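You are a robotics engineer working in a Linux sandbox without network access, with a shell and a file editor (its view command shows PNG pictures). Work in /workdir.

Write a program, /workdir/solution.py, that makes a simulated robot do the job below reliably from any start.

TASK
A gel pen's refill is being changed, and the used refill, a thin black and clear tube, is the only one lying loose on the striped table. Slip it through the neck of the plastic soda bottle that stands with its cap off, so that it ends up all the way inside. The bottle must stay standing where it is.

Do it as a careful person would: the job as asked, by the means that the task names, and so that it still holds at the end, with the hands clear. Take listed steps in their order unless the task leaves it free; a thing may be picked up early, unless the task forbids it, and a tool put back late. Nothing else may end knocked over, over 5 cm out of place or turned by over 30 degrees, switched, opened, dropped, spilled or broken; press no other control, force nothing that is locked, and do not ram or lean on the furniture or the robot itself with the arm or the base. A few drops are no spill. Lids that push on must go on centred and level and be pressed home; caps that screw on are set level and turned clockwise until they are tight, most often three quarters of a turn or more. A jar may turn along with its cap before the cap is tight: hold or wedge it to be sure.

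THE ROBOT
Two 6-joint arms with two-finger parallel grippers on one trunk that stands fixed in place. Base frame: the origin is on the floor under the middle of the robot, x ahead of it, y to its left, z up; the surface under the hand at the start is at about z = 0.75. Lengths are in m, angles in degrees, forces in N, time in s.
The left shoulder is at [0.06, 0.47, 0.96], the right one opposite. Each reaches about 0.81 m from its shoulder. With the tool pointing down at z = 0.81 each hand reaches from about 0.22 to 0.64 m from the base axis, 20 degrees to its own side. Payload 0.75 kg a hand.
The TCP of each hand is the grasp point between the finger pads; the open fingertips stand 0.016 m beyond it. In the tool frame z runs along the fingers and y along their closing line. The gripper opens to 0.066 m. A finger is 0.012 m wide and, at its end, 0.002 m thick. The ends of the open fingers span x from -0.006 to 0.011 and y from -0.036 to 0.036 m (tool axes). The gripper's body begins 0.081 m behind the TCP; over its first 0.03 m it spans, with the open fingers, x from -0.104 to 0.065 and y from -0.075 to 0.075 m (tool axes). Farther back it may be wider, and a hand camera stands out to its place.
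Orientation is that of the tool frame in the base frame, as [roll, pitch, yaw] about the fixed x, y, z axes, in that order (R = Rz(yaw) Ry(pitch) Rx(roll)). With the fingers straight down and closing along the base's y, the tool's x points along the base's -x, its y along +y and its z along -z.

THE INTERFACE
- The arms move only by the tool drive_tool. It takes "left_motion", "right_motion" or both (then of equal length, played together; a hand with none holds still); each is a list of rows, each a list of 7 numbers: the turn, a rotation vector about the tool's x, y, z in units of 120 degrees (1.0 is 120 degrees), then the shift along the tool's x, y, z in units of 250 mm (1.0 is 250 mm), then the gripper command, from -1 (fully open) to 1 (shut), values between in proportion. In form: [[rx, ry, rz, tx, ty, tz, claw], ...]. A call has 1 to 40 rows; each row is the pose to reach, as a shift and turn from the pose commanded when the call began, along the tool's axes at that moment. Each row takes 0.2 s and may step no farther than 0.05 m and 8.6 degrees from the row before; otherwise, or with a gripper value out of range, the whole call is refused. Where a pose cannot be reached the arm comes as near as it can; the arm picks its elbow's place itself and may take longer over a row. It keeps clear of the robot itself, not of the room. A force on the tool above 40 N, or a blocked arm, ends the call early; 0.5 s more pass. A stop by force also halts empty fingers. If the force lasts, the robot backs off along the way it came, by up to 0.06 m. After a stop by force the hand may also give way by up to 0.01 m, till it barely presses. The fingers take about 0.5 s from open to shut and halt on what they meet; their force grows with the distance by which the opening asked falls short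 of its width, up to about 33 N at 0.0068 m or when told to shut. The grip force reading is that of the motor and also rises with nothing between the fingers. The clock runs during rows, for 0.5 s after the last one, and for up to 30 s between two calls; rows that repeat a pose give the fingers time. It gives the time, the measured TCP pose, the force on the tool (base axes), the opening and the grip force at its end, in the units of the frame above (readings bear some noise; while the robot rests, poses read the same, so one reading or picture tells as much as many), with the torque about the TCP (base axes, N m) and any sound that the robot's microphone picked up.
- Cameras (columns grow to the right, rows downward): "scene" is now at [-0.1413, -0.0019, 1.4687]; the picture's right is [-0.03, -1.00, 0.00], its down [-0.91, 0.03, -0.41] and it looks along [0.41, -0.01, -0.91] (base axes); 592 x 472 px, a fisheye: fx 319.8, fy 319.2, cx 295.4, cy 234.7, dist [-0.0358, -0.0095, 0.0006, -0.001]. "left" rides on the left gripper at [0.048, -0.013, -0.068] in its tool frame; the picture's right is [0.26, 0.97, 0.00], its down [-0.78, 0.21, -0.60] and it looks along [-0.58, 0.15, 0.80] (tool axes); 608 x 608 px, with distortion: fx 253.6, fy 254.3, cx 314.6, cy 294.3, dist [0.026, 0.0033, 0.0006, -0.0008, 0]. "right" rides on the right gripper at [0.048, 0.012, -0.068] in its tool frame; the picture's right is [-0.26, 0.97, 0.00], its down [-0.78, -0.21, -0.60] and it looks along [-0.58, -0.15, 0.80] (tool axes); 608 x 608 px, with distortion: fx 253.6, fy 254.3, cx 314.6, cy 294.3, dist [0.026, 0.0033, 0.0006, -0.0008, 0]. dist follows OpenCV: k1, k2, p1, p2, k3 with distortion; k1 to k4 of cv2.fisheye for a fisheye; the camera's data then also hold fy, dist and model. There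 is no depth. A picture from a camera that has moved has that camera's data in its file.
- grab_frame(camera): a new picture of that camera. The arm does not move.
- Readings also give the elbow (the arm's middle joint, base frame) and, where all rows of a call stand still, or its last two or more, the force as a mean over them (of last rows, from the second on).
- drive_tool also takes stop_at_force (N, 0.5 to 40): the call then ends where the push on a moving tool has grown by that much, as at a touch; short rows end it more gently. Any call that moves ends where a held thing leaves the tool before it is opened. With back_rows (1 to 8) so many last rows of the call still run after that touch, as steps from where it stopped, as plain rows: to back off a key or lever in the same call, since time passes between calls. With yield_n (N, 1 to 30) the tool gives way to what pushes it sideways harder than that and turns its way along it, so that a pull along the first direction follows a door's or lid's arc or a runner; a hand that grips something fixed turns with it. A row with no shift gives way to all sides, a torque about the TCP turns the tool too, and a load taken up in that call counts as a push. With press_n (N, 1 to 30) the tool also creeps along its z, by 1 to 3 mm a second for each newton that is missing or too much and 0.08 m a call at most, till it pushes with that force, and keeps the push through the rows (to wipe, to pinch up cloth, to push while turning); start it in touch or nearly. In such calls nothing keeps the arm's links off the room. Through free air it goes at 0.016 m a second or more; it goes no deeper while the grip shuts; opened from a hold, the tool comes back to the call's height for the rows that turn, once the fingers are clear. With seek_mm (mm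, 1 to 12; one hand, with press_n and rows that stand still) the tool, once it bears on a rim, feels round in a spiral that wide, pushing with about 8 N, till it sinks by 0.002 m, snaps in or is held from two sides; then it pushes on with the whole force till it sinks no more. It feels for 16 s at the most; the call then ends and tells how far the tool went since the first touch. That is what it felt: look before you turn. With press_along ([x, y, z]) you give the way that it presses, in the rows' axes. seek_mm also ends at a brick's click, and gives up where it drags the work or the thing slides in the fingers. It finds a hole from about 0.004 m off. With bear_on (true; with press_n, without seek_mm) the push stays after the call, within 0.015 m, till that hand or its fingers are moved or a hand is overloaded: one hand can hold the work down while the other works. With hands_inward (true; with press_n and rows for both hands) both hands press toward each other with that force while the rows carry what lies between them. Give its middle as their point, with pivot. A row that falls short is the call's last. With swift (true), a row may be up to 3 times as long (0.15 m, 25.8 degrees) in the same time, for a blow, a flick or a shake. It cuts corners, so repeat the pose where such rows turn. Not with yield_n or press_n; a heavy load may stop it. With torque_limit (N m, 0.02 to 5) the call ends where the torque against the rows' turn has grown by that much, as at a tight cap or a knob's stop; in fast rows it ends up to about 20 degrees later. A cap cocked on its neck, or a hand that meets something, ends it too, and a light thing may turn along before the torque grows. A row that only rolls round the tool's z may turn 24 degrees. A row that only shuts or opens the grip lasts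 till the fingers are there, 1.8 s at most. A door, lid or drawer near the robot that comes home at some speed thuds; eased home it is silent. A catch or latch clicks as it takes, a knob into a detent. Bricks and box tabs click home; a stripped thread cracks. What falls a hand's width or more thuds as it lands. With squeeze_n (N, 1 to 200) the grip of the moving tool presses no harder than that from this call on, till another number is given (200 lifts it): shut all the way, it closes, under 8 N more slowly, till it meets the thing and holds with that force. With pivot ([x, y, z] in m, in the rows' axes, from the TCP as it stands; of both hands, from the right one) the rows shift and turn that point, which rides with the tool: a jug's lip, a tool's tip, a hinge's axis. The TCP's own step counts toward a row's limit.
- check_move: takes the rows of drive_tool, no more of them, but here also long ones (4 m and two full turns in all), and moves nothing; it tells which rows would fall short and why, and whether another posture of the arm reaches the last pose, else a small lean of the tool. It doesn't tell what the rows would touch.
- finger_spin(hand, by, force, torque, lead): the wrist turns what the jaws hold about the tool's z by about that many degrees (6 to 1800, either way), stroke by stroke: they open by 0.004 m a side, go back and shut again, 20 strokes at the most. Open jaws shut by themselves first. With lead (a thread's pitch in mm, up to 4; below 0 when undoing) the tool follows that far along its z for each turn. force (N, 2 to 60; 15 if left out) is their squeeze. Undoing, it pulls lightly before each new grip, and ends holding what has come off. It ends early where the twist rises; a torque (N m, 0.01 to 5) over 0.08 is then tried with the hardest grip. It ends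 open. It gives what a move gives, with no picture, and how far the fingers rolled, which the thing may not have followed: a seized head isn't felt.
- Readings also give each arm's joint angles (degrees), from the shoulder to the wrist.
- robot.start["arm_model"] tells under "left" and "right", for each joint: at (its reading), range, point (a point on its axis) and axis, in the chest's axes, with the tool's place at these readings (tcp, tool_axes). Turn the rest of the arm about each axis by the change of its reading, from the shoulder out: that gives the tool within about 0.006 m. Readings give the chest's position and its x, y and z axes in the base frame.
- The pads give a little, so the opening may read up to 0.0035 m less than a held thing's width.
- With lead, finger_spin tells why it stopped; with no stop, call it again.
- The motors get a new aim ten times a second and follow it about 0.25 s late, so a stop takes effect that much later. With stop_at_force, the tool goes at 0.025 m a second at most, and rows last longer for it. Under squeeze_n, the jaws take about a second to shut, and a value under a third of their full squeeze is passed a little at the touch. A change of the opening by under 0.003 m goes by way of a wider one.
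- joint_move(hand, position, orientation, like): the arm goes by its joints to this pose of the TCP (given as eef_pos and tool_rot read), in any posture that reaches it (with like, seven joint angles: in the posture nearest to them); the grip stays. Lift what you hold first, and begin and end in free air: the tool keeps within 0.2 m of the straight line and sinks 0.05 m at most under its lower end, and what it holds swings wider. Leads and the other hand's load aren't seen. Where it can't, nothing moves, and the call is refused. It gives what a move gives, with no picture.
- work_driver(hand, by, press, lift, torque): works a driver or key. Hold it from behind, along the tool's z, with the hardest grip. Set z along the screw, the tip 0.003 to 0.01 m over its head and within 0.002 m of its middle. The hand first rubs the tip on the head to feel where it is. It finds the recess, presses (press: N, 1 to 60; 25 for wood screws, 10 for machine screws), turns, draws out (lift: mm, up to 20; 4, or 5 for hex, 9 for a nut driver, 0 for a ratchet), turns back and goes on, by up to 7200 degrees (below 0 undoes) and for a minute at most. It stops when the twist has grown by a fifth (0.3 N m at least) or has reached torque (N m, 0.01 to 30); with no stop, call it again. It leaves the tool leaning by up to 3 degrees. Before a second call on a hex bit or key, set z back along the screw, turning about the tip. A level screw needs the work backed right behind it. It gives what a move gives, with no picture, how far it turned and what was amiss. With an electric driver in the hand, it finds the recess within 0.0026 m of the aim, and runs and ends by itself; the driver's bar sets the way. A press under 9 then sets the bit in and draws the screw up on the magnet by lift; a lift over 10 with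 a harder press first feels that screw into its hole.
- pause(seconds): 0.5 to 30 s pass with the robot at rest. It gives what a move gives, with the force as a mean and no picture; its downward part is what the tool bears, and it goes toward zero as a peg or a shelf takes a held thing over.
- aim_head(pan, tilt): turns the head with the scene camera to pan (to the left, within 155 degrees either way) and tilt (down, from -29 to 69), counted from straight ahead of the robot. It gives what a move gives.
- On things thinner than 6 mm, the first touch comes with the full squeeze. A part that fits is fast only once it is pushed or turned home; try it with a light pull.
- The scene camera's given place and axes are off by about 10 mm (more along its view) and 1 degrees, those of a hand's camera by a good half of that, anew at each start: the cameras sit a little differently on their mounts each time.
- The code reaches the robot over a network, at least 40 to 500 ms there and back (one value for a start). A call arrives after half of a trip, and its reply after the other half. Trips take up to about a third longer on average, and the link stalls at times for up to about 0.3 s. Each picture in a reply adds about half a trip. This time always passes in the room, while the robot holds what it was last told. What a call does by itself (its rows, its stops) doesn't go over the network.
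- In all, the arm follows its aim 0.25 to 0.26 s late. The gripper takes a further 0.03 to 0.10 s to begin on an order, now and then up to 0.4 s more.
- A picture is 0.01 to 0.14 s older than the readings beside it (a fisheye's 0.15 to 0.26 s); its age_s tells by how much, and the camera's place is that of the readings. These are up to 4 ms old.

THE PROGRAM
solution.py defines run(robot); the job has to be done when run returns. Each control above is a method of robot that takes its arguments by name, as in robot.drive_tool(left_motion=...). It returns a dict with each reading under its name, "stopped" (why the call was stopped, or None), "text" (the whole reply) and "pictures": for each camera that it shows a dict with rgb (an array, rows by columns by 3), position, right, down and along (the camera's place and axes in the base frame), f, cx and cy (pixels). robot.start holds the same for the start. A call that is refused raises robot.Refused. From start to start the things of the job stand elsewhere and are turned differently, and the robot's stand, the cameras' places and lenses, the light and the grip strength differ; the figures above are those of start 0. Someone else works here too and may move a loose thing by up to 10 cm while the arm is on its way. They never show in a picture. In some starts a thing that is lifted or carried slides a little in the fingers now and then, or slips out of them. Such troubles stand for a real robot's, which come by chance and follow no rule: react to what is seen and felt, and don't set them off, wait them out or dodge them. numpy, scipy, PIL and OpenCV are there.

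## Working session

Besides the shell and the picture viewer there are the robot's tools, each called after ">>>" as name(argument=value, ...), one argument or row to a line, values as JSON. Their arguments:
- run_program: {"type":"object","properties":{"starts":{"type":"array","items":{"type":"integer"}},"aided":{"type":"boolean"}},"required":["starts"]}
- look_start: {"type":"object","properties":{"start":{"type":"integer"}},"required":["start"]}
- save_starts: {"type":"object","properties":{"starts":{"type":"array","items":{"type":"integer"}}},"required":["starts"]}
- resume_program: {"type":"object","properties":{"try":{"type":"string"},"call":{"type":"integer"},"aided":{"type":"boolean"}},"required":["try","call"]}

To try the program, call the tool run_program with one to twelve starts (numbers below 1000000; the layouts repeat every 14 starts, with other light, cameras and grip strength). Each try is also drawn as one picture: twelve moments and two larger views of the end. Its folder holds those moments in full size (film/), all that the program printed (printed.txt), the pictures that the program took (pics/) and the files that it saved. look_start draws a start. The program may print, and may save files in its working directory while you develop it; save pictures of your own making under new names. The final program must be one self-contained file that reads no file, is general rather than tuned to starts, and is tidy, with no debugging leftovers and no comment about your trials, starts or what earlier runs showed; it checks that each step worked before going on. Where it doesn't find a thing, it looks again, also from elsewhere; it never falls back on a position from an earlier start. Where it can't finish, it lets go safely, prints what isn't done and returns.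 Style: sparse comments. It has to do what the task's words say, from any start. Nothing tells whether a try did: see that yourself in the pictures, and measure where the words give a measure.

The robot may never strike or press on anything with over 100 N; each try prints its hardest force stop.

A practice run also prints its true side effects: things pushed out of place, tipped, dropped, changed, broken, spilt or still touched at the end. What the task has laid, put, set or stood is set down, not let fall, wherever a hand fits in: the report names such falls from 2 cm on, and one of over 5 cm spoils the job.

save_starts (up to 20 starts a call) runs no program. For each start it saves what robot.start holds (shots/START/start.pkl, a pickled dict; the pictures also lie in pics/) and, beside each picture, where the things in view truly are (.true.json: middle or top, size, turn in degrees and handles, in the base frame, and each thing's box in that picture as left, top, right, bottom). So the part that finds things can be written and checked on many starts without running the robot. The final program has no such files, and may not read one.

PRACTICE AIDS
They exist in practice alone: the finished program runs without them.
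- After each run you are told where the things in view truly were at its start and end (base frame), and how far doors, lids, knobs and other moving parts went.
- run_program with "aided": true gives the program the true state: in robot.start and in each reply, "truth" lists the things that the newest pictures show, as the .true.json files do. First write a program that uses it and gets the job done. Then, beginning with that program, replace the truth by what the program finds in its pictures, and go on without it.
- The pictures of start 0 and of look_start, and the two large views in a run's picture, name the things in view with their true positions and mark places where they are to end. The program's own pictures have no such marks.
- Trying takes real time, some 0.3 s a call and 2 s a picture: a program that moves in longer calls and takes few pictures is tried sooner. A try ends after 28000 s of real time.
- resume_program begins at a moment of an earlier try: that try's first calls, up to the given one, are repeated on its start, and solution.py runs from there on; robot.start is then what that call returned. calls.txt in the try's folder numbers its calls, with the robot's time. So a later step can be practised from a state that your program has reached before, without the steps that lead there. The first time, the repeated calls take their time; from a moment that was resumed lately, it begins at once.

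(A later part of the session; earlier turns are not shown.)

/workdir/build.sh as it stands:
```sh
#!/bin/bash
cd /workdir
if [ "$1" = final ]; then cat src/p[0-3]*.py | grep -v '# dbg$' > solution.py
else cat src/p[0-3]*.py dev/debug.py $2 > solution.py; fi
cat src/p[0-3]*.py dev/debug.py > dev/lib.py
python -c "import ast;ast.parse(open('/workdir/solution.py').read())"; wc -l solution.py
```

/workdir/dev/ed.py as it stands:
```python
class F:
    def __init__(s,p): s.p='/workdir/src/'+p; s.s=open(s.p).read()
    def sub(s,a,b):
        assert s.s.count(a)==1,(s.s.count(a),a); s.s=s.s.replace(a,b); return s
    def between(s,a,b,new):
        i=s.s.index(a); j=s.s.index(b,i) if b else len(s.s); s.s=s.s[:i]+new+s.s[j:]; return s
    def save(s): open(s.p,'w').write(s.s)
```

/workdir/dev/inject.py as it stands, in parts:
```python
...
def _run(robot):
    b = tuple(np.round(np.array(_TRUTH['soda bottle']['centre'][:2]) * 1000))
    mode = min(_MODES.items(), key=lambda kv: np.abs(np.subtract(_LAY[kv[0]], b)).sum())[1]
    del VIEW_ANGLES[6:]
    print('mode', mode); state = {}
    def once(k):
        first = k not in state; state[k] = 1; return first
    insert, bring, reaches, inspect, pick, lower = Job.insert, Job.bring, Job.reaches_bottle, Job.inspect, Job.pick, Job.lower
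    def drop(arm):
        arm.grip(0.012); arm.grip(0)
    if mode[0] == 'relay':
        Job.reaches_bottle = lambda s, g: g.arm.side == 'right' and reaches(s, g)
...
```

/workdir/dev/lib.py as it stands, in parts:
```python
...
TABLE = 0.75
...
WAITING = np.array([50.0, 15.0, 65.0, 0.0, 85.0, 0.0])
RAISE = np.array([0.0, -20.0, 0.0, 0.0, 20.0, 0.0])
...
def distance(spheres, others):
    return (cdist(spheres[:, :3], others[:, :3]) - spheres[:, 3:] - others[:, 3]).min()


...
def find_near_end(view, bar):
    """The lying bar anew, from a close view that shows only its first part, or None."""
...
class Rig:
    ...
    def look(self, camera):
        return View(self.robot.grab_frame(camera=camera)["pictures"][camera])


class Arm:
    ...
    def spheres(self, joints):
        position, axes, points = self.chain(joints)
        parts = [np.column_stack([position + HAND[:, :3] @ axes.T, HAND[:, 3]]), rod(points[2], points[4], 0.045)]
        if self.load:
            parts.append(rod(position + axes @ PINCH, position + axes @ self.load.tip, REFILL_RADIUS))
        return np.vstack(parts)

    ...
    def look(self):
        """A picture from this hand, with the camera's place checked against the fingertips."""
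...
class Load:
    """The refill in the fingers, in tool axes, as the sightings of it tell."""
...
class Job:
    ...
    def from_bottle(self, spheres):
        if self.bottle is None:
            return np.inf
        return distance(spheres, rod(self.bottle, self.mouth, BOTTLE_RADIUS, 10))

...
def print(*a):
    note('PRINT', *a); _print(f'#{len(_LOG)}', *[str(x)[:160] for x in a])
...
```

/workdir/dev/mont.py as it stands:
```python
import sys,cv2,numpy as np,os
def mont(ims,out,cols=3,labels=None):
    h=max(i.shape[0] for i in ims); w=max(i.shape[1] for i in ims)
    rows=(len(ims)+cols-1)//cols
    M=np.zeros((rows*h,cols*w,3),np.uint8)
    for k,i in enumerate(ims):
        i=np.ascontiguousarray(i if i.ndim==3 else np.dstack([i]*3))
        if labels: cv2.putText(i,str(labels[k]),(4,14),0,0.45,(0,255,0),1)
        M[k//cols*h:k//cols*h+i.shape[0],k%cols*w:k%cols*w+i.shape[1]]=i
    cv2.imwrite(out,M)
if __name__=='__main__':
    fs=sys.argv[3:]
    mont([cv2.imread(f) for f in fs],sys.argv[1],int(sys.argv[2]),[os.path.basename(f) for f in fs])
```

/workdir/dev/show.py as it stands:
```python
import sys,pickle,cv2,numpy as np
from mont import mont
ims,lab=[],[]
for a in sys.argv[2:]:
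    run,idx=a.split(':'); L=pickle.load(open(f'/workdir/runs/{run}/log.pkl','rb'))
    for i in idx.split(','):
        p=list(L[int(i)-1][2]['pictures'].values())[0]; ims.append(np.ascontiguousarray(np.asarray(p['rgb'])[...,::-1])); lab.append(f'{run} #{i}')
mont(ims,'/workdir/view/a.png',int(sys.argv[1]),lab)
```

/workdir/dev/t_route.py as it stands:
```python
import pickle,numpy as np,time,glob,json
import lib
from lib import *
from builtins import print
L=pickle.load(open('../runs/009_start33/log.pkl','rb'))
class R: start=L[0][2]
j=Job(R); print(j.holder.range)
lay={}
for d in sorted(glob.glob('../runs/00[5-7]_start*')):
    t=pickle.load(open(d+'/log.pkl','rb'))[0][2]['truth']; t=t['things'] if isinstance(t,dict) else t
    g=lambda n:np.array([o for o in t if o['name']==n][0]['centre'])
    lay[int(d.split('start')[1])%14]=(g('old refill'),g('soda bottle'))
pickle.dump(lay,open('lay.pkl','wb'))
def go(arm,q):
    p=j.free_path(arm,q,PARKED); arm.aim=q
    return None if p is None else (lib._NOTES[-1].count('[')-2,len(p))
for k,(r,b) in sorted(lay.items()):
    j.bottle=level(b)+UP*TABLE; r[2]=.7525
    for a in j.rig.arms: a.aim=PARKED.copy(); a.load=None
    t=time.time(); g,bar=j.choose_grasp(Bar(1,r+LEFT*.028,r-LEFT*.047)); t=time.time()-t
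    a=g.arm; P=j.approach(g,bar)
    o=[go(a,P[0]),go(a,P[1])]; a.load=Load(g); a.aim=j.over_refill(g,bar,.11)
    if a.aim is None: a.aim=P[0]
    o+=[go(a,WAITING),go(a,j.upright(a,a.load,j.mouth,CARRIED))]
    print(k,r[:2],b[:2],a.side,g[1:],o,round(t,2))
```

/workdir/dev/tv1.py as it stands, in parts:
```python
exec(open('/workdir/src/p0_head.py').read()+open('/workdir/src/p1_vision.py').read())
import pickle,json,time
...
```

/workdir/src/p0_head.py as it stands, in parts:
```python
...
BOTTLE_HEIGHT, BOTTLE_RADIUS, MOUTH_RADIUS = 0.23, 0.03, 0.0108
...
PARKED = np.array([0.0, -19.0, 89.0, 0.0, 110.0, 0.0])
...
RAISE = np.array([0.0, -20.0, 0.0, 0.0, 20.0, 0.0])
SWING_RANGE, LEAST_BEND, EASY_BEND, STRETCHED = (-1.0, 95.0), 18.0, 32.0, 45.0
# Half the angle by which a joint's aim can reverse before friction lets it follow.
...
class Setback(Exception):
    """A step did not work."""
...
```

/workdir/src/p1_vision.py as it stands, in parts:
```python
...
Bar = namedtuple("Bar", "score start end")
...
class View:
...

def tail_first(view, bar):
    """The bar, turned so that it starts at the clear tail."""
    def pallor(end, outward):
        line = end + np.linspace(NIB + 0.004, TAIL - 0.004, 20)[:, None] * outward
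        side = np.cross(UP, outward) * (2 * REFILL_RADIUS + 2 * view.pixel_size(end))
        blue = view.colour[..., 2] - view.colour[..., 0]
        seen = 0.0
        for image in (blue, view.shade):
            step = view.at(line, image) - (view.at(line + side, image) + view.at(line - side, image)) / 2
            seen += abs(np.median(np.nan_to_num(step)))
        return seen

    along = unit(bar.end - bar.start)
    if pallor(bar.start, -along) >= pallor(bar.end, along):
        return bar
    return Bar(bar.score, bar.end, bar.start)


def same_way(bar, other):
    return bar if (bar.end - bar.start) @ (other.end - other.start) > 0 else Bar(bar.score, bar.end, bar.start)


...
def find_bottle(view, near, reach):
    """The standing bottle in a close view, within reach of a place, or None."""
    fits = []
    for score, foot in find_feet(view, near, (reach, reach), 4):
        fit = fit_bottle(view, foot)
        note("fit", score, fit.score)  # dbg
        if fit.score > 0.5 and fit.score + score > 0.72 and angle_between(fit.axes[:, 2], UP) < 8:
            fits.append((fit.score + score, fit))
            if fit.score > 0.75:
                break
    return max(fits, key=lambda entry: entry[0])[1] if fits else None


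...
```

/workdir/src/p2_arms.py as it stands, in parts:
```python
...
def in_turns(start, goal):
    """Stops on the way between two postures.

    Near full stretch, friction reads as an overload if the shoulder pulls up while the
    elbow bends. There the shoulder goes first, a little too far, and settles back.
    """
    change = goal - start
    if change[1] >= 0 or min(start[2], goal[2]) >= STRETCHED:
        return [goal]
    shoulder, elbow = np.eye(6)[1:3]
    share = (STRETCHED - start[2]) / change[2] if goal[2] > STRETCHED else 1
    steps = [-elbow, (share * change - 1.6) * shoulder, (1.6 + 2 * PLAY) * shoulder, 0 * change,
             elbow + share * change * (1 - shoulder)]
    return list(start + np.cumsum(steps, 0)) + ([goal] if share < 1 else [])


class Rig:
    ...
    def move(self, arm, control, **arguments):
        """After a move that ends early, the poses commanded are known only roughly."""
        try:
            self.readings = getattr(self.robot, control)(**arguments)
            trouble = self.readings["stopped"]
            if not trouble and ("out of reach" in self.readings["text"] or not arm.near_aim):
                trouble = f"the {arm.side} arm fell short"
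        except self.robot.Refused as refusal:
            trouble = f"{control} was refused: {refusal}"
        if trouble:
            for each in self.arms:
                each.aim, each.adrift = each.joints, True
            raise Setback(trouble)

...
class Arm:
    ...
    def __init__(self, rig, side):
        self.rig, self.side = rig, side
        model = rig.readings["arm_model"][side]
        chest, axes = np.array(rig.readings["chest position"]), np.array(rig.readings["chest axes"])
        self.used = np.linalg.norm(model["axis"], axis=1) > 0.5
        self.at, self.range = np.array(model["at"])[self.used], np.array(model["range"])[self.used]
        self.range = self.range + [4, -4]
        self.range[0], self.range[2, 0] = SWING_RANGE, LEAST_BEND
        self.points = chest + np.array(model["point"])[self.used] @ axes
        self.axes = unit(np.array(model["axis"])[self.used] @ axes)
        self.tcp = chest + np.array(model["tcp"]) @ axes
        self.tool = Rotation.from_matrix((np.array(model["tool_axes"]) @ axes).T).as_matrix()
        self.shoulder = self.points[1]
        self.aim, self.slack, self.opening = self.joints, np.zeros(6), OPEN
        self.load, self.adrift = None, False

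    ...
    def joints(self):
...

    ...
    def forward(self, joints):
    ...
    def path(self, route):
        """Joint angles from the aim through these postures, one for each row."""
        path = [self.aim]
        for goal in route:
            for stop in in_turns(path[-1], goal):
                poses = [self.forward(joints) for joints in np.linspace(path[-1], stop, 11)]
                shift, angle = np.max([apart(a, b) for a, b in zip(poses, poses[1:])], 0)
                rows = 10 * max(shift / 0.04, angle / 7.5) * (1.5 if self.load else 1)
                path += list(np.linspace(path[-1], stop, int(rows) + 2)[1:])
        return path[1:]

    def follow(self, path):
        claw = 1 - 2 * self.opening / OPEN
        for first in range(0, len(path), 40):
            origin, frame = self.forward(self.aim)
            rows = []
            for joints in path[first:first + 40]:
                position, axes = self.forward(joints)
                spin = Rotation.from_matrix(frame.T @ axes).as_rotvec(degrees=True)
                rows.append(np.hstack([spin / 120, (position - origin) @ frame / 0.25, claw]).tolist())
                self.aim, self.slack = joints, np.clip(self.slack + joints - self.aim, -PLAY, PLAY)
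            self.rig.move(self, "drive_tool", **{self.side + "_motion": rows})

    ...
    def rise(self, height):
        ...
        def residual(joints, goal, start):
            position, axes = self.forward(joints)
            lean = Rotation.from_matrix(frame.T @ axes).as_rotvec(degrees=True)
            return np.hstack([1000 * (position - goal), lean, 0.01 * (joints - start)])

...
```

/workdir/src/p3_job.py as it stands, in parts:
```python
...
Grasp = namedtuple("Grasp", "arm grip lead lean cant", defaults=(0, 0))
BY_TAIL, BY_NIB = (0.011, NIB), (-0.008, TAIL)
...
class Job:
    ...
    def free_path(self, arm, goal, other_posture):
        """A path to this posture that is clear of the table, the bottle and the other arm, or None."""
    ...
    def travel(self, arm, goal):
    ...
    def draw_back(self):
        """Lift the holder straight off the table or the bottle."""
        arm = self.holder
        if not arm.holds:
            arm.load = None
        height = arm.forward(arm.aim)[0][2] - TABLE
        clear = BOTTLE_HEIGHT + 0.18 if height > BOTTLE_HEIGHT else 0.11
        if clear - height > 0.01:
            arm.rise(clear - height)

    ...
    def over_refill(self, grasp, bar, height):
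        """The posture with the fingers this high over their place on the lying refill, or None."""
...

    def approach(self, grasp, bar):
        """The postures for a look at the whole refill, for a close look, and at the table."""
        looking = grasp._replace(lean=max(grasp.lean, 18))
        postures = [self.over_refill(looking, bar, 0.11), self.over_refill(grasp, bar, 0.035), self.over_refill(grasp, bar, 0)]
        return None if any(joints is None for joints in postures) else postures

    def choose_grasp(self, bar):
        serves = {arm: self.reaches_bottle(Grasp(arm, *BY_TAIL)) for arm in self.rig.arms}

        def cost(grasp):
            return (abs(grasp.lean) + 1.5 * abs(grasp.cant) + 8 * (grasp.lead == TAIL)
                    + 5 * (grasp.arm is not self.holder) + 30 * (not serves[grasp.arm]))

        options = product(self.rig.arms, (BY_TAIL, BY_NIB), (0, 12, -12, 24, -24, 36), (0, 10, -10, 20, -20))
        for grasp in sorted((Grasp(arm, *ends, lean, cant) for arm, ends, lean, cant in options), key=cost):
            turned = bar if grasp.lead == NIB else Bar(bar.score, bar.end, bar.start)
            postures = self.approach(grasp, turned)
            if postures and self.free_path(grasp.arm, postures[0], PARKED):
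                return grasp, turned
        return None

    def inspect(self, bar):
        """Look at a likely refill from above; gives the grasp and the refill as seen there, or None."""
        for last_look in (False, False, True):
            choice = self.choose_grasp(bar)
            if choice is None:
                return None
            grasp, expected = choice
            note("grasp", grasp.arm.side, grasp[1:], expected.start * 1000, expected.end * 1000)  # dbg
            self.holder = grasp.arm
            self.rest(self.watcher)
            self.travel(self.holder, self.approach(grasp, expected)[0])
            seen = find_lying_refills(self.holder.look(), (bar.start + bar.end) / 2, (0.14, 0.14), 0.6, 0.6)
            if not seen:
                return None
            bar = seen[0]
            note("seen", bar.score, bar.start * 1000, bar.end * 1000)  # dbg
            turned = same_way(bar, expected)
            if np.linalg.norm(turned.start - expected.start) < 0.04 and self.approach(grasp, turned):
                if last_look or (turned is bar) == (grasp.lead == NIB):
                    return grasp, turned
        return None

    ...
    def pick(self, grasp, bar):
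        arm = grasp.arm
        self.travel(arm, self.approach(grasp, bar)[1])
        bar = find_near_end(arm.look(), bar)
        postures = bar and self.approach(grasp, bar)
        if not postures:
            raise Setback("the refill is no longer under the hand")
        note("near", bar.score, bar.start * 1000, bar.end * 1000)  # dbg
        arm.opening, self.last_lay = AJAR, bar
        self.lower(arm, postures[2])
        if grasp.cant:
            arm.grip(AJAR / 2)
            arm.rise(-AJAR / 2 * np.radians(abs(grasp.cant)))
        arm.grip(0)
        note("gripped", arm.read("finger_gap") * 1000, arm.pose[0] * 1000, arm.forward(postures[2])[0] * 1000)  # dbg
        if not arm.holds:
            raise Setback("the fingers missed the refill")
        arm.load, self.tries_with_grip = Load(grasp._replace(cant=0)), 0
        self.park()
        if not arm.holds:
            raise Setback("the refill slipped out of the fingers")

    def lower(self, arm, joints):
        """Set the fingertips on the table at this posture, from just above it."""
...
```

>>> run_program(
  starts=[201,215,229,243,257,271,285,299,313,327,341,355],
  aided=true,
)

```text
start 201: the program ran to its end; ended at 17 s after 7 calls; force stops 0; side effects: none; picture: runs/018_start201/film.png
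truly, at the start (base frame, m): old refill middle [0.431, 0.036, 0.752], turned 0.0 degrees; soda bottle middle [0.463, -0.203, 0.865], turned 3.0 degrees
truly, at the end (base frame, m): old refill middle [0.431, 0.036, 0.752], turned 0.0 degrees; soda bottle middle [0.463, -0.203, 0.865], turned 3.0 degrees
#8 [27, 39, 30, 38, 29, 39]
calls 8 pics 0 cpu 0

start 215: the program ran to its end; ended at 16 s after 7 calls; force stops 0; side effects: none; picture: runs/018_start215/film.png
truly, at the start (base frame, m): old refill middle [0.431, 0.036, 0.752], turned 0.0 degrees; soda bottle middle [0.463, -0.203, 0.865], turned 3.0 degrees
truly, at the end (base frame, m): old refill middle [0.431, 0.036, 0.752], turned 0.0 degrees; soda bottle middle [0.463, -0.203, 0.865], turned 3.0 degrees
#8 [27, 39, 29, 38, 29, 39]
calls 8 pics 0 cpu 0

start 229: the program ran to its end; ended at 21 s after 8 calls; force stops 0; side effects: none; picture: runs/018_start229/film.png
truly, at the start (base frame, m): old refill middle [0.431, 0.036, 0.752], turned 0.0 degrees; soda bottle middle [0.463, -0.203, 0.865], turned 3.0 degrees
truly, at the end (base frame, m): old refill middle [0.431, 0.036, 0.752], turned 0.0 degrees; soda bottle middle [0.463, -0.203, 0.865], turned 3.0 degrees
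#9 [26, 37, 30, 32, 29, 38]
calls 9 pics 0 cpu 0

start 243: the program ran to its end; ended at 16 s after 7 calls; force stops 0; side effects: none; picture: runs/018_start243/film.png
truly, at the start (base frame, m): old refill middle [0.431, 0.036, 0.752], turned 0.0 degrees; soda bottle middle [0.463, -0.203, 0.865], turned 3.0 degrees
truly, at the end (base frame, m): old refill middle [0.431, 0.036, 0.752], turned 0.0 degrees; soda bottle middle [0.463, -0.203, 0.865], turned 3.0 degrees
#8 [29, 40, 31, 39, 31, 39]
calls 8 pics 0 cpu 0

start 257: the program ran to its end; ended at 16 s after 7 calls; force stops 0; side effects: none; picture: runs/018_start257/film.png
truly, at the start (base frame, m): old refill middle [0.431, 0.036, 0.752], turned 0.0 degrees; soda bottle middle [0.463, -0.203, 0.865], turned 3.0 degrees
truly, at the end (base frame, m): old refill middle [0.431, 0.036, 0.752], turned 0.0 degrees; soda bottle middle [0.463, -0.203, 0.865], turned 3.0 degrees
#8 [22, 37, 31, 39, 30, 39]
calls 8 pics 0 cpu 0

start 271: the program ran to its end; ended at 16 s after 7 calls; force stops 0; side effects: none; picture: runs/018_start271/film.png
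truly, at the start (base frame, m): old refill middle [0.431, 0.036, 0.752], turned 0.0 degrees; soda bottle middle [0.463, -0.203, 0.865], turned 3.0 degrees
truly, at the end (base frame, m): old refill middle [0.431, 0.036, 0.752], turned 0.0 degrees; soda bottle middle [0.463, -0.203, 0.865], turned 3.0 degrees
#8 [22, 37, 30, 39, 31, 38]
calls 8 pics 0 cpu 0

start 285: the program ran to its end; ended at 15 s after 7 calls; force stops 0; side effects: none; picture: runs/018_start285/film.png
truly, at the start (base frame, m): old refill middle [0.431, 0.036, 0.752], turned 0.0 degrees; soda bottle middle [0.463, -0.203, 0.865], turned 3.0 degrees
truly, at the end (base frame, m): old refill middle [0.431, 0.036, 0.752], turned 0.0 degrees; soda bottle middle [0.463, -0.203, 0.865], turned 3.0 degrees
#8 [29, 39, 30, 39, 29, 39]
calls 8 pics 0 cpu 0

start 299: the program ran to its end; ended at 17 s after 7 calls; force stops 0; side effects: none; picture: runs/018_start299/film.png
truly, at the start (base frame, m): old refill middle [0.431, 0.036, 0.752], turned 0.0 degrees; soda bottle middle [0.463, -0.203, 0.865], turned 3.0 degrees
truly, at the end (base frame, m): old refill middle [0.431, 0.036, 0.752], turned 0.0 degrees; soda bottle middle [0.463, -0.203, 0.865], turned 3.0 degrees
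#8 [29, 33, 30, 37, 30, 39]
calls 8 pics 0 cpu 0

start 313: the program ran to its end; ended at 16 s after 7 calls; force stops 0; side effects: none; picture: runs/018_start313/film.png
truly, at the start (base frame, m): old refill middle [0.431, 0.036, 0.752], turned 0.0 degrees; soda bottle middle [0.463, -0.203, 0.865], turned 3.0 degrees
truly, at the end (base frame, m): old refill middle [0.431, 0.036, 0.752], turned 0.0 degrees; soda bottle middle [0.463, -0.203, 0.865], turned 3.0 degrees
#8 [24, 39, 30, 39, 29, 39]
calls 8 pics 0 cpu 0

start 327: the program ran to its end; ended at 22 s after 8 calls; force stops 0; side effects: none; picture: runs/018_start327/film.png
truly, at the start (base frame, m): old refill middle [0.431, 0.036, 0.752], turned 0.0 degrees; soda bottle middle [0.463, -0.203, 0.865], turned 3.0 degrees
truly, at the end (base frame, m): old refill middle [0.431, 0.036, 0.752], turned 0.0 degrees; soda bottle middle [0.463, -0.203, 0.865], turned 3.0 degrees
#9 [28, 39, 28, 37, 31, 38]
calls 9 pics 0 cpu 0

start 341: the program ran to its end; ended at 17 s after 7 calls; force stops 0; side effects: none; picture: runs/018_start341/film.png
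truly, at the start (base frame, m): old refill middle [0.431, 0.036, 0.752], turned 0.0 degrees; soda bottle middle [0.463, -0.203, 0.865], turned 3.0 degrees
truly, at the end (base frame, m): old refill middle [0.431, 0.036, 0.752], turned 0.0 degrees; soda bottle middle [0.463, -0.203, 0.865], turned 3.0 degrees
#8 [29, 39, 29, 36, 30, 39]
calls 8 pics 0 cpu 0

start 355: the program ran to its end; ended at 16 s after 7 calls; force stops 0; side effects: none; picture: runs/018_start355/film.png
truly, at the start (base frame, m): old refill middle [0.431, 0.036, 0.752], turned 0.0 degrees; soda bottle middle [0.463, -0.203, 0.865], turned 3.0 degrees
truly, at the end (base frame, m): old refill middle [0.431, 0.036, 0.752], turned 0.0 degrees; soda bottle middle [0.463, -0.203, 0.865], turned 3.0 degrees
#8 [27, 37, 29, 39, 31, 38]
calls 8 pics 0 cpu 0
```

```bash
cd /workdir/dev && sed -i 's/18.0, 32.0, 45.0/18.0, 32.0, 50.0/' ../src/p0_head.py && python - <<'E'
from ed import F
f=F('p2_arms.py')
f.sub("for stop in in_turns(path[-1], goal):","for stop in in_turns(path[-1], goal) if self.wary else [goal]:")
f.sub("self.load, self.adrift = None, False","self.load, self.adrift, self.wary = None, False, False")
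f.sub('''            raise Setback(trouble)''','''            arm.wary = True
            raise Setback(trouble)''')
f.sub('"""Stops on the way between two postures.','"""Stops on the way between two postures, for an arm that has been halted before.')
f.save()
f=F('p3_job.py')
f.between('''        def cost(grasp):''','''    def inspect''','''        choices = []
        for arm, ends, lean, cant in product(serves, (BY_TAIL, BY_NIB), (0, 12, -12, 24, -24, 36), (0, 10, -10, 20, -20)):
            grasp, turned = Grasp(arm, *ends, lean, cant), bar if ends is BY_TAIL else reversed_bar(bar)
            postures = self.approach(grasp, turned)
            if postures:
                stretch = max(EASY_BEND - min(joints[2] for joints in postures), 0)
                cost = (abs(lean) + 1.5 * (abs(cant) + stretch) + 8 * (ends is BY_NIB)
                        + 5 * (arm is not self.holder) + 40 * (not serves[arm]))
                choices.append((cost, grasp, turned, postures[0]))
        for _, grasp, turned, first in sorted(choices, key=lambda choice: choice[0]):
            if self.free_path(grasp.arm, first, PARKED):
                return grasp, turned
        return None

''')
f.sub('''for arm in self.rig.arms}

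        choices''','''for arm in self.rig.arms}
        choices''')
f.save()
f=F('p1_vision.py')
f.sub('''def tail_first''','''def reversed_bar(bar):
    return Bar(bar.score, bar.end, bar.start)


def tail_first''')
f.sub('''    if pallor(bar.start, -along) >= pallor(bar.end, along):
        return bar
    return Bar(bar.score, bar.end, bar.start)
''','''    return bar if pallor(bar.start, -along) >= pallor(bar.end, along) else reversed_bar(bar)
''')
f.sub("> 0 else Bar(bar.score, bar.end, bar.start)","> 0 else reversed_bar(bar)")
f.save()
E
sed -i '$d' inject.py; echo "_MODES = {2:('relay',),3:('droplift',8),5:('relay',),11:('dropat',HOVER),0:('off',0.05),12:('relay',)}" >> inject.py; sed -i 's/del VIEW_ANGLES\[6:\]/del VIEW_ANGLES[8:]/' inject.py
cd .. && ./build.sh dbg dev/inject.py && cd dev && python t_route.py | tail -14 | cut -c1-150
```

```text
1143 solution.py
0 [0.33 0.09] [ 0.45 -0.16] left (0.011, 0.017, 0, 0) [(0, 14), (0, 3), (0, 29), (0, 16)] 0.2
1 [0.33 0.09] [ 0.36 -0.16] left (0.011, 0.017, 0, 0) [(0, 14), (0, 3), (0, 29), (1, 23)] 0.2
2 [0.38 0.14] [ 0.31 -0.16] left (0.011, 0.017, 0, 0) [(0, 15), (0, 3), (0, 29), (0, 16)] 0.18
3 [0.43 0.09] [ 0.46 -0.09] left (0.011, 0.017, 0, 0) [(0, 14), (0, 3), (0, 29), (1, 23)] 0.16
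4 [0.38 0.19] [ 0.51 -0.06] left (0.011, 0.017, 0, 0) [(0, 15), (0, 3), (0, 29), (1, 22)] 0.16
5 [0.43 0.04] [ 0.46 -0.2 ] left (0.011, 0.017, 0, 0) [(0, 15), (0, 3), (0, 29), (0, 17)] 0.17
6 [0.38 0.09] [ 0.39 -0.22] left (0.011, 0.017, 0, 0) [(0, 14), (0, 3), (0, 29), (0, 16)] 0.18
7 [0.38 0.04] [ 0.42 -0.14] left (0.011, 0.017, 0, 0) [(0, 14), (0, 3), (0, 29), (1, 23)] 0.17
8 [0.38 0.09] [ 0.46 -0.18] left (0.011, 0.017, 0, 0) [(0, 14), (0, 3), (0, 29), (0, 16)] 0.18
9 [0.43 0.14] [ 0.48 -0.02] left (0.011, 0.017, 0, 0) [(0, 15), (0, 3), (0, 29), (1, 22)] 0.16
10 [0.38 0.19] [ 0.46 -0.09] left (0.011, 0.017, 0, 0) [(0, 15), (0, 3), (0, 29), (1, 23)] 0.16
11 [0.43 0.09] [ 0.37 -0.07] left (0.011, 0.017, 0, 0) [(0, 14), (0, 3), (0, 29), (1, 26)] 0.17
12 [0.38 0.09] [ 0.31 -0.2 ] left (0.011, 0.017, 0, 0) [(0, 14), (0, 3), (0, 29), (0, 16)] 0.18
13 [0.38 0.04] [ 0.33 -0.18] left (0.011, 0.017, 0, 0) [(0, 14), (0, 3), (0, 29), (0, 16)] 0.18
```

>>> run_program(
  starts=[44,42,45,53,54,47],
  aided=true,
)

```text
start 44: the program ran to its end; ended at 154 s after 91 calls; force stops 1, the hardest at 40 N; side effects: pen refill is still touched; picture: runs/019_start44/film.png
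truly, at the start (base frame, m): old refill middle [0.381, 0.136, 0.752], turned 0.0 degrees; soda bottle middle [0.311, -0.163, 0.865], turned 172.0 degrees
truly, at the end (base frame, m): old refill middle [0.299, -0.039, 0.814], turned -5.0 degrees; soda bottle middle [0.311, -0.163, 0.865], turned 172.0 degrees; gel pen middle [0.552, 0.021, 0.755], turned 164.0 degrees; bottle cap middle [0.55, -0.23, 0.758], turned -90.0 degrees; nose cone middle [0.65, 0.1, 0.759], turned -90.0 degrees; pen cap middle [0.681, -0.012, 0.755], turned 0.0 degrees; wooden bead middle [0.436, 0.408, 0.771], turned -90.0 degrees; case lid middle [0.484, 0.431, 0.779], turned to -0.0 degrees (shut 0.0, open 170.0); bead case middle [0.484, 0.431, 0.771], turned -117.0 degrees
truly, parts that move: case lid turns from 0 (shut) to 170 (open) degrees: -0 at the start, -0 to -0 on the way, -0 at the end
#1 mode ('relay',)
#50 Setback: stopped in row 4 (right hand): the force on the tool passed its limit at 40 N (the readings are from after the stop); the commanded pose is now the mea
#62 Setback: the refill is no longer under the hand.
#92 Setback: the right arm has no free way.
#92 Setback: the right arm has no free way.
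#92 Setback: the right arm has no free way.
#92 Setback: the right arm has no free way.
#92 Setback: the right arm has no free way.
#92 Setback: the right arm has no free way.
#92 Setback: the right arm has no free way.
#92 Setback: the right arm has no free way.
#92 Setback: the right arm has no free way.
#92 Not done: the hands could not be emptied and parked.
#92 Not done: the refill was not seen inside the bottle.
calls 92 pics 16 cpu 12

start 42: the program ran to its end; ended at 260 s after 151 calls; force stops 0; side effects: none; picture: runs/019_start42/film.png
truly, at the start (base frame, m): old refill middle [0.331, 0.086, 0.752], turned 0.0 degrees; soda bottle middle [0.445, -0.156, 0.865], turned 18.0 degrees
truly, at the end (base frame, m): old refill middle [0.432, -0.153, 0.817], turned -165.0 degrees; soda bottle middle [0.445, -0.156, 0.865], turned 18.0 degrees; wooden bead middle [0.4, 0.385, 0.771], turned 160.0 degrees; wooden bead middle [0.395, 0.371, 0.771], turned 35.0 degrees; case lid middle [0.434, 0.381, 0.779], turned to -0.0 degrees (shut 0.0, open 170.0); wooden bead middle [0.386, 0.358, 0.771], turned -90.0 degrees; wooden bead middle [0.414, 0.378, 0.771], turned -175.0 degrees; wooden bead middle [0.409, 0.364, 0.771], turned 60.0 degrees; wooden bead middle [0.4, 0.351, 0.771], turned -65.0 degrees; wooden bead middle [0.428, 0.371, 0.771], turned -150.0 degrees; wooden bead middle [0.423, 0.357, 0.771], turned 85.0 degrees; bead case middle [0.434, 0.381, 0.771], turned -117.0 degrees; wooden bead middle [0.415, 0.344, 0.771], turned -40.0 degrees; wooden bead middle [0.442, 0.363, 0.771], turned -125.0 degrees; wooden bead middle [0.438, 0.35, 0.771], turned 109.0 degrees; wooden bead middle [0.429, 0.337, 0.771],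 turned -14.0 degrees
truly, parts that move: case lid turns from 0 (shut) to 170 (open) degrees: -0 at the start, -0 to -0 on the way, -0 at the end
#1 mode ('off', 0.05)
#41 Setback: the held refill was not seen.
#55 Setback: the held refill was not seen.
#79 Setback: the held refill was not seen.
#152 The refill is in the bottle.
calls 152 pics 31 cpu 22

start 45: the program ran to its end; ended at 147 s after 86 calls; force stops 0; side effects: none; picture: runs/019_start45/film.png
truly, at the start (base frame, m): old refill middle [0.431, 0.086, 0.752], turned 0.0 degrees; soda bottle middle [0.461, -0.094, 0.865], turned 118.0 degrees
truly, at the end (base frame, m): old refill middle [0.466, -0.094, 0.815], turned -123.0 degrees; soda bottle middle [0.461, -0.094, 0.865], turned 118.0 degrees; wooden bead middle [0.5, 0.385, 0.771], turned 160.0 degrees; wooden bead middle [0.486, 0.358, 0.771], turned -90.0 degrees; wooden bead middle [0.495, 0.371, 0.771], turned 35.0 degrees
#1 mode ('droplift', 8)
#30 Setback: the refill slipped out of the fingers.
#87 The refill is in the bottle.
calls 87 pics 19 cpu 11

start 53: the program ran to its end; ended at 175 s after 89 calls; force stops 0; side effects: none; picture: runs/019_start53/film.png
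truly, at the start (base frame, m): old refill middle [0.431, 0.086, 0.752], turned 0.0 degrees; soda bottle middle [0.372, -0.074, 0.865], turned -37.0 degrees
truly, at the end (base frame, m): old refill middle [0.368, -0.092, 0.818], turned 154.0 degrees; soda bottle middle [0.372, -0.074, 0.865], turned -37.0 degrees
#1 mode ('dropat', 0.05)
#35 Setback: the held refill was not seen.
#90 The refill is in the bottle.
calls 90 pics 20 cpu 12

start 54: the program ran to its end; ended at 141 s after 67 calls; force stops 0; side effects: none; picture: runs/019_start54/film.png
truly, at the start (base frame, m): old refill middle [0.381, 0.086, 0.752], turned 0.0 degrees; soda bottle middle [0.31, -0.195, 0.865], turned -22.0 degrees; wooden bead middle [0.45, 0.385, 0.771], turned 160.0 degrees; wooden bead middle [0.445, 0.371, 0.771], turned 35.0 degrees; wooden bead middle [0.436, 0.358, 0.771], turned -90.0 degrees; wooden bead middle [0.464, 0.378, 0.771], turned -175.0 degrees; case lid middle [0.484, 0.381, 0.779], turned to -0.0 degrees (shut 0.0, open 170.0); wooden bead middle [0.459, 0.364, 0.771], turned 60.0 degrees; wooden bead middle [0.45, 0.351, 0.771], turned -65.0 degrees; wooden bead middle [0.478, 0.371, 0.771], turned -150.0 degrees; wooden bead middle [0.473, 0.357, 0.771], turned 85.0 degrees; wooden bead middle [0.465, 0.344, 0.771], turned -40.0 degrees; bead case middle [0.484, 0.381, 0.771], turned -117.0 degrees; wooden bead middle [0.492, 0.363, 0.771], turned -125.0 degrees; wooden bead middle [0.479, 0.337, 0.771], turned -14.0 degrees; wooden bead middle [0.488, 0.35, 0.771], turned 109.0 degrees
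truly, at the end (base frame, m): old refill middle [0.322, -0.198, 0.817], turned 86.0 degrees; soda bottle middle [0.31, -0.195, 0.865], turned -22.0 degrees; case lid middle [0.484, 0.381, 0.779], turned to -0.0 degrees (shut 0.0, open 170.0); bead case middle [0.484, 0.381, 0.771], turned -117.0 degrees
truly, parts that move: case lid turns from 0 (shut) to 170 (open) degrees: -0 at the start, -0 to -0 on the way, -0 at the end
#1 mode ('relay',)
#35 Setback: the held refill was not seen.
#68 The refill is in the bottle.
calls 68 pics 17 cpu 11

start 47: the program ran to its end; ended at 170 s after 85 calls; force stops 0; side effects: none; picture: runs/019_start47/film.png
truly, at the start (base frame, m): old refill middle [0.431, 0.036, 0.752], turned 0.0 degrees; soda bottle middle [0.463, -0.203, 0.865], turned 3.0 degrees
truly, at the end (base frame, m): old refill middle [0.469, -0.2, 0.816], turned 69.0 degrees; soda bottle middle [0.463, -0.203, 0.865], turned 3.0 degrees
truly, parts that move: case lid turns from 0 (shut) to 170 (open) degrees: -0 at the start, -0 to -0 on the way, -0 at the end; lower notebook cover turns from 0 (shut) to 178 (open) degrees: -0 at the start, -0 to -0 on the way, -0 at the end; upper notebook cover turns from 0 (shut) to 178 (open) degrees: -0 at the start, -0 to -0 on the way, -0 at the end
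#1 mode ('relay',)
#52 Setback: the refill is not in the neck.
#86 The refill is in the bottle.
calls 86 pics 23 cpu 21
```

```bash
cd /workdir && awk -F'[# ]' '$2>=46' runs/019_start44/notes.txt | grep -E "grasp|path right|seen|near|gripped|TRUTH" | cut -c1-150; echo; awk -F'[# ]' '$2>=26 && $2<=53' runs/019_start47/notes.txt | grep -E "sight|bottle|stations|held" | cut -c1-200; echo;  awk -F'[# ]' '$2>=24 && $2<=35' runs/019_start54/notes.txt | grep -E "sight|stations|held" | cut -c1-200; cd dev; python show.py 2 019_start47:52 019_start54:35 019_start44:62 019_start42:41
```

```text
#47 path right [ 68.5  62.6  23.8  -6.8 110.4 -22.3] () 20 [ 63.5 300.8 109.2]
#47 grasp right (0.01 0.02 0 0) [276.    2.2 752.5] [275.2 -68.2 752.5]
#47 path right [ 68.5  62.6  23.8  -6.8 110.4 -22.3] () 20 [ 63.5 302.7 109.2]
#49 seen 0.98 [291.5  -0.6 752.5] [291.  -72.6 752.5]
#49 path right [ 70.3  57.   35.4 -15.3 101.4 -19.1] () 2 [ 82.1 306.3 103.4]
#49 grasp right (0.01 0.02 0 10) [291.5  -0.6 752.5] [291.  -72.6 752.5]
#49 path right [ 70.3  57.   35.4 -15.3 101.4 -19.1] () 2 [ 82.1 307.9 103.4]
#51 path right [  0. -19.  89.   0. 110.   0.] () 29 [287.9 780.6 400. ]
#58 path right [ 68.6  62.8  23.4  -6.8 110.6 -22.4] () 20 [ 63.2 300.6 109.2]
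#58 grasp right (0.01 0.02 0 0) [276.    2.5 752.5] [275.2 -68.5 752.5]
#58 path right [ 68.6  62.8  23.4  -6.8 110.6 -22.4] () 20 [ 63.2 297.9 109.2]
#60 seen 0.98 [291.7  -1.4 752.5] [290.9 -73.4 752.5]
#60 path right [ 64.3  47.1  66.4  -0.   66.5 -25.1] () 12 [ 46.  376.2  35. ]
#63 path right [  0. -19.  89.   0. 110.   0.] ([ 64.3  22.5  63.2  -0.   94.3 -25.1]) 20 [287.9 779.  400. ]
#69 path right [ 68.5  62.6  23.8  -6.8 110.4 -22.3] () 20 [ 63.5 300.8 109.2]
#69 grasp right (0.01 0.02 0 0) [276.    2.2 752.5] [275.2 -68.2 752.5]
#69 path right [ 68.5  62.6  23.8  -6.8 110.4 -22.3] () 20 [ 63.5 299.3 109.2]
#71 seen 0.98 [291.8  -0.6 752.5] [291.1 -72.6 752.5]
#71 path right [ 70.2  57.1  35.2 -15.3 101.6 -19. ] () 7 [ 81.6 306.1 103.4]
#71 grasp right (0.01 0.02 0 10) [291.8  -0.6 752.5] [291.1 -72.6 752.5]
#71 path right [ 70.2  57.1  35.2 -15.3 101.6 -19. ] () 7 [ 81.6 304.6 103.4]
#73 seen 0.99 [292.2  -3.7 752.5] [291.1 -75.7 752.5]
#73 path right [ 67.9  44.2  72.8 -10.8  59.8 -16.1] () 10 [ 64.1 381.   29.1]
#75 near 0.98 [295.5  -3.9 752.5] [292.5 -78.9 752.5]
#90 TRUTH old refill 301.00 -31.00 752.00 -2.00 90
#91 gripped 3.90 [297.5  19.4 768.8] [293.7  10.1 765.8]
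#91 TRUTH old refill 299.00 -39.00 814.00 -5.00 87
#92 PRINT Not done: the refill was not seen inside the bottle.

#28 stations ((70 0.28) (125 0.33))
#32 bottle 0.64 [ 476.4 -188.5  750. ] [4.04 4.29]
#32 held ((0.88 51.00 16.25) (0.01 8.00 41.48) (0.02 132.50 36.21))
#32 sight 1 0.88 51.00 [64.9 -7.7 39.6] [ 0.97 -0.02  0.24] [17.5 -0.7 51.2] TRUE c-b [ 15. -12.] tilt 3 yaw 65.0 tip 56 btilt 0
#34 bottle 0.82 [ 473.6 -184.1  750. ] [3.25 2.26]
#34 held ((0.93 52.00 9.97) (0.35 142.50 97.24) (0.10 108.00 71.90))
#34 sight 0 0.93 52.00 [ 64.9 -16.3  34.4] [ 0.97 -0.04  0.22] [ 17.2 -13.8  51.3] TRUE c-b [ 15. -13.] tilt 3 yaw 65.0 tip 55 btilt 0
#39 bottle 0.82 [ 473.3 -184.3  750. ] [3.12 2.26]
#39 held ((0.97 53.50 5.18) (0.40 107.00 61.20) (0.06 82.50 26.18))
#39 sight 0 0.97 53.50 [ 64.3 -17.4  33.5] [ 0.97 -0.05  0.22] [-1.2 -1.8 19.9] TRUE c-b [ 1. -2.] tilt 1 yaw 66.0 tip 23 btilt 0
#41 bottle 0.70 [ 475.7 -190.8  750. ] [3.66 3.99]
#41 held ((0.90 53.00 6.02) (-0.38 8.00 66.65) (-0.38 8.00 58.61))
#41 sight 1 0.90 53.00 [ 63.2 -18.6  33.9] [ 0.98 -0.04  0.21] [-0.7 -2.7 20.1] TRUE c-b [ 0. -3.] tilt 1 yaw 66.0 tip 23 btilt 0
#44 bottle 0.67 [ 476.6 -189.4  750. ] [3.84 4.19]
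#44 held ((0.91 53.00 5.85) (0.61 9.00 50.46) (0.02 84.50 48.17))
#44 sight 1 0.91 53.00 [ 62.5 -17.8  33.3] [ 0.98 -0.04  0.21] [ -1.1   0.4 -11.2] TRUE c-b [-1.  0.] tilt 0 yaw 66.0 tip -9 btilt 0
#46 bottle 0.82 [ 473.3 -184.3  750. ] [3.18 2.23]
#46 held ((0.97 53.00 3.24) (0.40 65.00 42.09) (-0.03 8.00 40.03))
#46 sight 0 0.97 53.00 [ 61.9 -18.2  32.8] [ 0.98 -0.05  0.21] [ -2.1  -0.3 -12.3] TRUE c-b [-1.  0.] tilt 0 yaw 66.0 tip -11 btilt 0
#50 bottle 0.82 [ 474.8 -185.1  750. ] [3.33 2.18]
#50 held ((0.93 51.00 3.83) (0.30 9.00 63.43) (0.19 14.50 50.79))
#50 sight 0 0.93 51.00 [ 61.2 -18.   32.9] [ 0.98 -0.05  0.21] [ -0.6  -0.1 -63.1] TRUE c-b [0. 0.] tilt 0 yaw 66.0 tip -62 btilt 0
#52 bottle 0.55 [ 464.9 -203.4  750. ] [ 3.95 -1.71]
#52 held ((0.92 40.00 17.01) (0.09 45.00 37.55) (-0.01 8.00 40.76))
#52 sight 1 0.92 40.00 [ 59.4 -28.3  38. ] [ 0.97 -0.06  0.21] [  9.   -6.1 -64.5] TRUE c-b [-1. -1.] tilt 0 yaw 66.0 tip -64 btilt 0

#28 stations ((85 0.25) (150 0.25))
#33 held ((0.93 37.00 4.09) (0.31 9.00 61.40) (0.27 17.00 48.84))
#33 sight 1 0.93 37.00 [70.  -0.5 13.8] [ 1.    0.03 -0.02] [-2.8 -0.5 48. ] TRUE c-b [4. 9.] tilt 3 yaw 87.0 tip 51 btilt 0
#35 held ((0.83 120.00 10.99) (0.84 168.50 52.85) (0.84 168.50 52.95))
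#35 PRINT Setback: the held refill was not seen.
```

View /workdir/view/a.png

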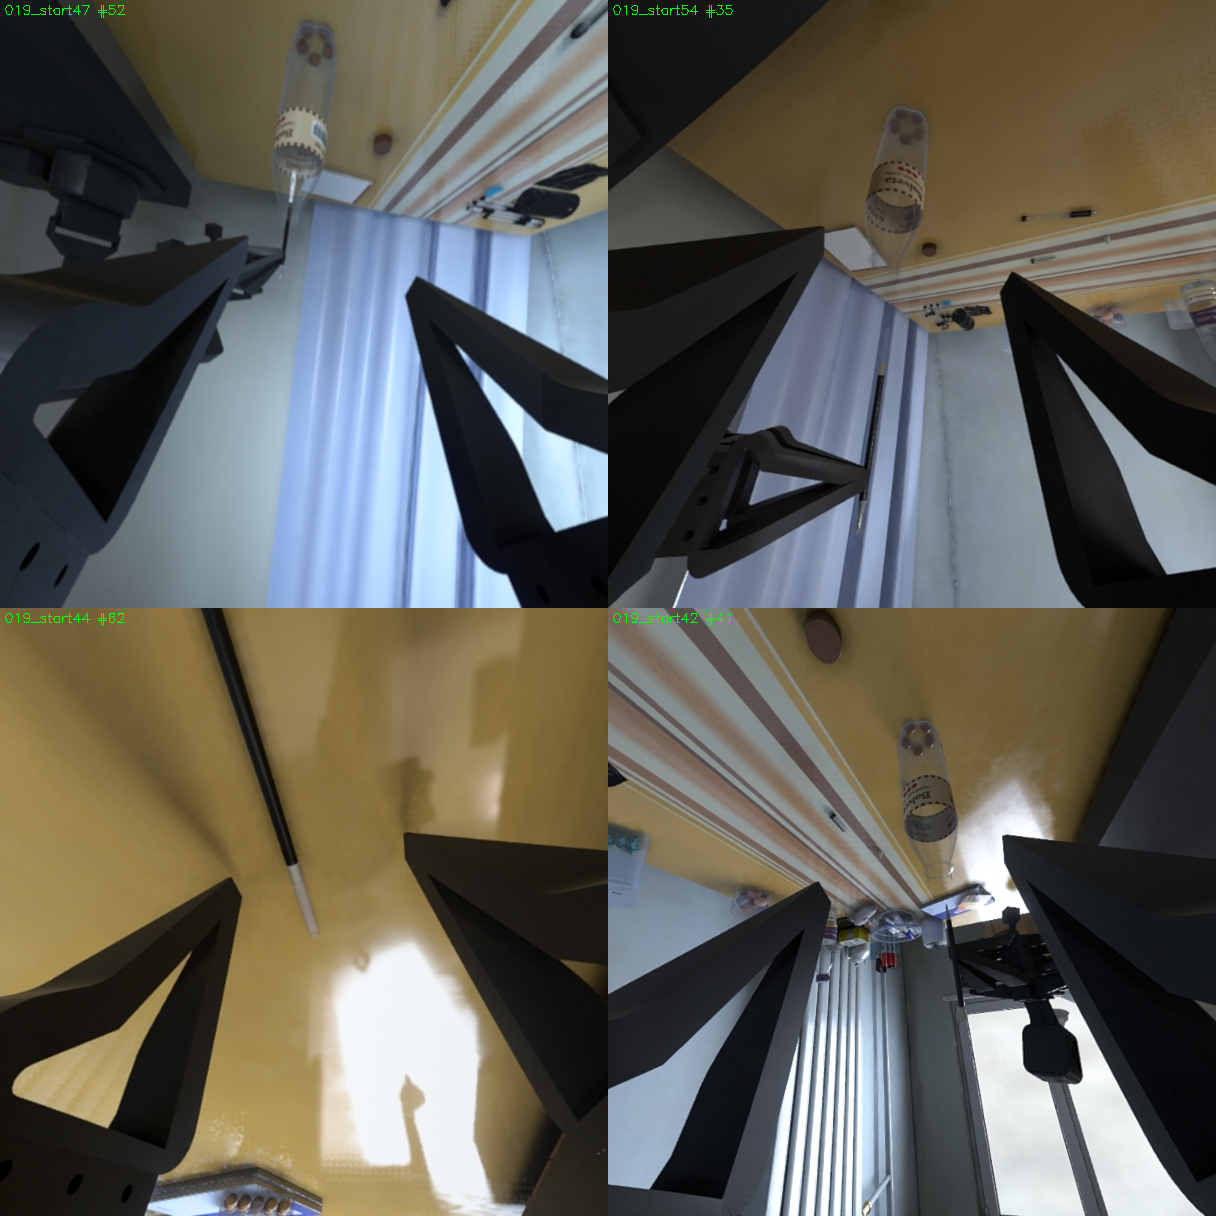

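```bash
cd /workdir/dev && cat > t7.py <<'E'
import pickle,numpy as np
import lib
from lib import *
from builtins import print
L=pickle.load(open('../runs/019_start44/log.pkl','rb'))
class R:
    start=L[0][2]
    def grab_frame(camera): return L[61][2]
j=Job(R); j.bottle=np.array([float(x) for x in [l for l in open('../runs/019_start44/notes.txt') if l.split()[1]=='bottle'][0].split('[')[1].split(']')[0].split()])/1000; print(j.bottle)
arm=j.rig.arms[1]; j.rig.readings=L[60][2]
bar=Bar(1,np.array([.2917,-.0014,.7525]),np.array([.2909,-.0734,.7525]))
b=find_near_end(arm.look(),bar); print(b, b and j.approach(Grasp(arm,*BY_TAIL),b))
j.rig.readings=L[91][2]; arm.aim=arm.joints; arm.load=Load(Grasp(arm,*BY_TAIL)); arm.wary=True; print(arm.aim)
other=j.rig.arms[0]; w=other.spheres(other.joints)
def cl(q):
    s=arm.spheres(q); return np.array([j.from_bottle(s),distance(s,w),min(s[:,2]-s[:,3])-TABLE])*1000
print(cl(arm.aim),cl(WAITING))
for d in ([],[arm.aim+RAISE],[arm.aim+RAISE,WAITING+RAISE],[arm.aim+2*RAISE]):
    print(np.array([cl(q)[0] for q in arm.path([*d,WAITING])]).round())
E
python t7.py
```

```text
[ 0.31 -0.16  0.75]
Bar(score=np.float32(0.97754204), start=array([ 0.3 , -0.  ,  0.75]), end=array([ 0.29, -0.08,  0.75])) None
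[ 67.5  42.3  70.7 -10.6  63.7 -15.4]
[ 37.57 364.66  56.27] [ 41.95 429.31 300.55]
[ 33.  27.  22.  17.  12.   5.  -3. -10. -12.   3.  22.  42.]
[34. 30. 25. 20. 16. 12. 10.  7.  6.  7. 11. 17. 24. 33. 42.]
[ 34.  30.  25.  20.  16.  12.  10.  16.  30.  45.  63.  82. 101. 121. 140. 160. 180. 200. 182. 164. 145. 125. 105.  84.  63.  42.]
[ 34.  30.  25.  20.  16.  12.  10.  23.  41.  61.  81. 101. 117. 134. 125. 115. 104.  91.  79.  66.  54.  42.]
```

```bash
cd /workdir/dev && python - <<'E'
from ed import F
f=F('p2_arms.py')
f.sub('''        origin, frame = self.forward(self.aim)

        def residual(joints, goal, start):''','''        (origin, frame), bend = self.forward(self.aim), min(self.aim[2], EASY_BEND)

        def residual(joints, goal, start):''')
f.sub("lean, 0.01 * (joints - start)])","lean, max(bend - joints[2], 0), 0.01 * (joints - start)])")
f.save()
f=F('p3_job.py')
f.sub('''        clear = BOTTLE_HEIGHT + 0.18 if height > BOTTLE_HEIGHT else 0.11
''','''        at_bottle = height > BOTTLE_HEIGHT or self.from_bottle(arm.spheres(arm.aim)) < 0.055
        clear = BOTTLE_HEIGHT + 0.18 if at_bottle else 0.11
''')
f.between('''    def approach(self''','''    def choose_grasp''','''    def approach(self, grasp, bar, first=0):
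        """The postures for a look at the whole refill, for a close look and at the table, or None."""
        stages = [(grasp._replace(lean=max(grasp.lean, 18)), 0.11), (grasp, 0.035), (grasp, 0)]
        postures = [self.over_refill(how, bar, height) for how, height in stages[first:]]
        return None if any(joints is None for joints in postures) else postures

''')
f.sub("< 0.04 and self.approach(grasp, turned):","< 0.04 and self.approach(grasp, turned, first=1):")
f.sub("self.travel(arm, self.approach(grasp, bar)[1])","self.travel(arm, self.approach(grasp, bar, first=1)[0])")
f.sub("postures = bar and self.approach(grasp, bar)","postures = bar and self.approach(grasp, bar, first=1)")
f.sub('''        self.lower(arm, postures[2])
        if grasp.cant''','''        self.lower(arm, postures[-1])
        if grasp.cant''')
f.sub("arm.forward(postures[2])[0] * 1000","arm.forward(postures[-1])[0] * 1000")
f.save()
F('p1_vision.py').sub("if fit.score > 0.5 and","if fit.score > 0.58 and").save()
E
sed -i '$d' inject.py; echo "_MODES = {2:('relay',),3:('droplift',20),5:('dropat',POISED),11:('droplift',14),9:('dropat',HOVER)}" >> inject.py
cd .. && ./build.sh dbg dev/inject.py
```

```text
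1144 solution.py
```

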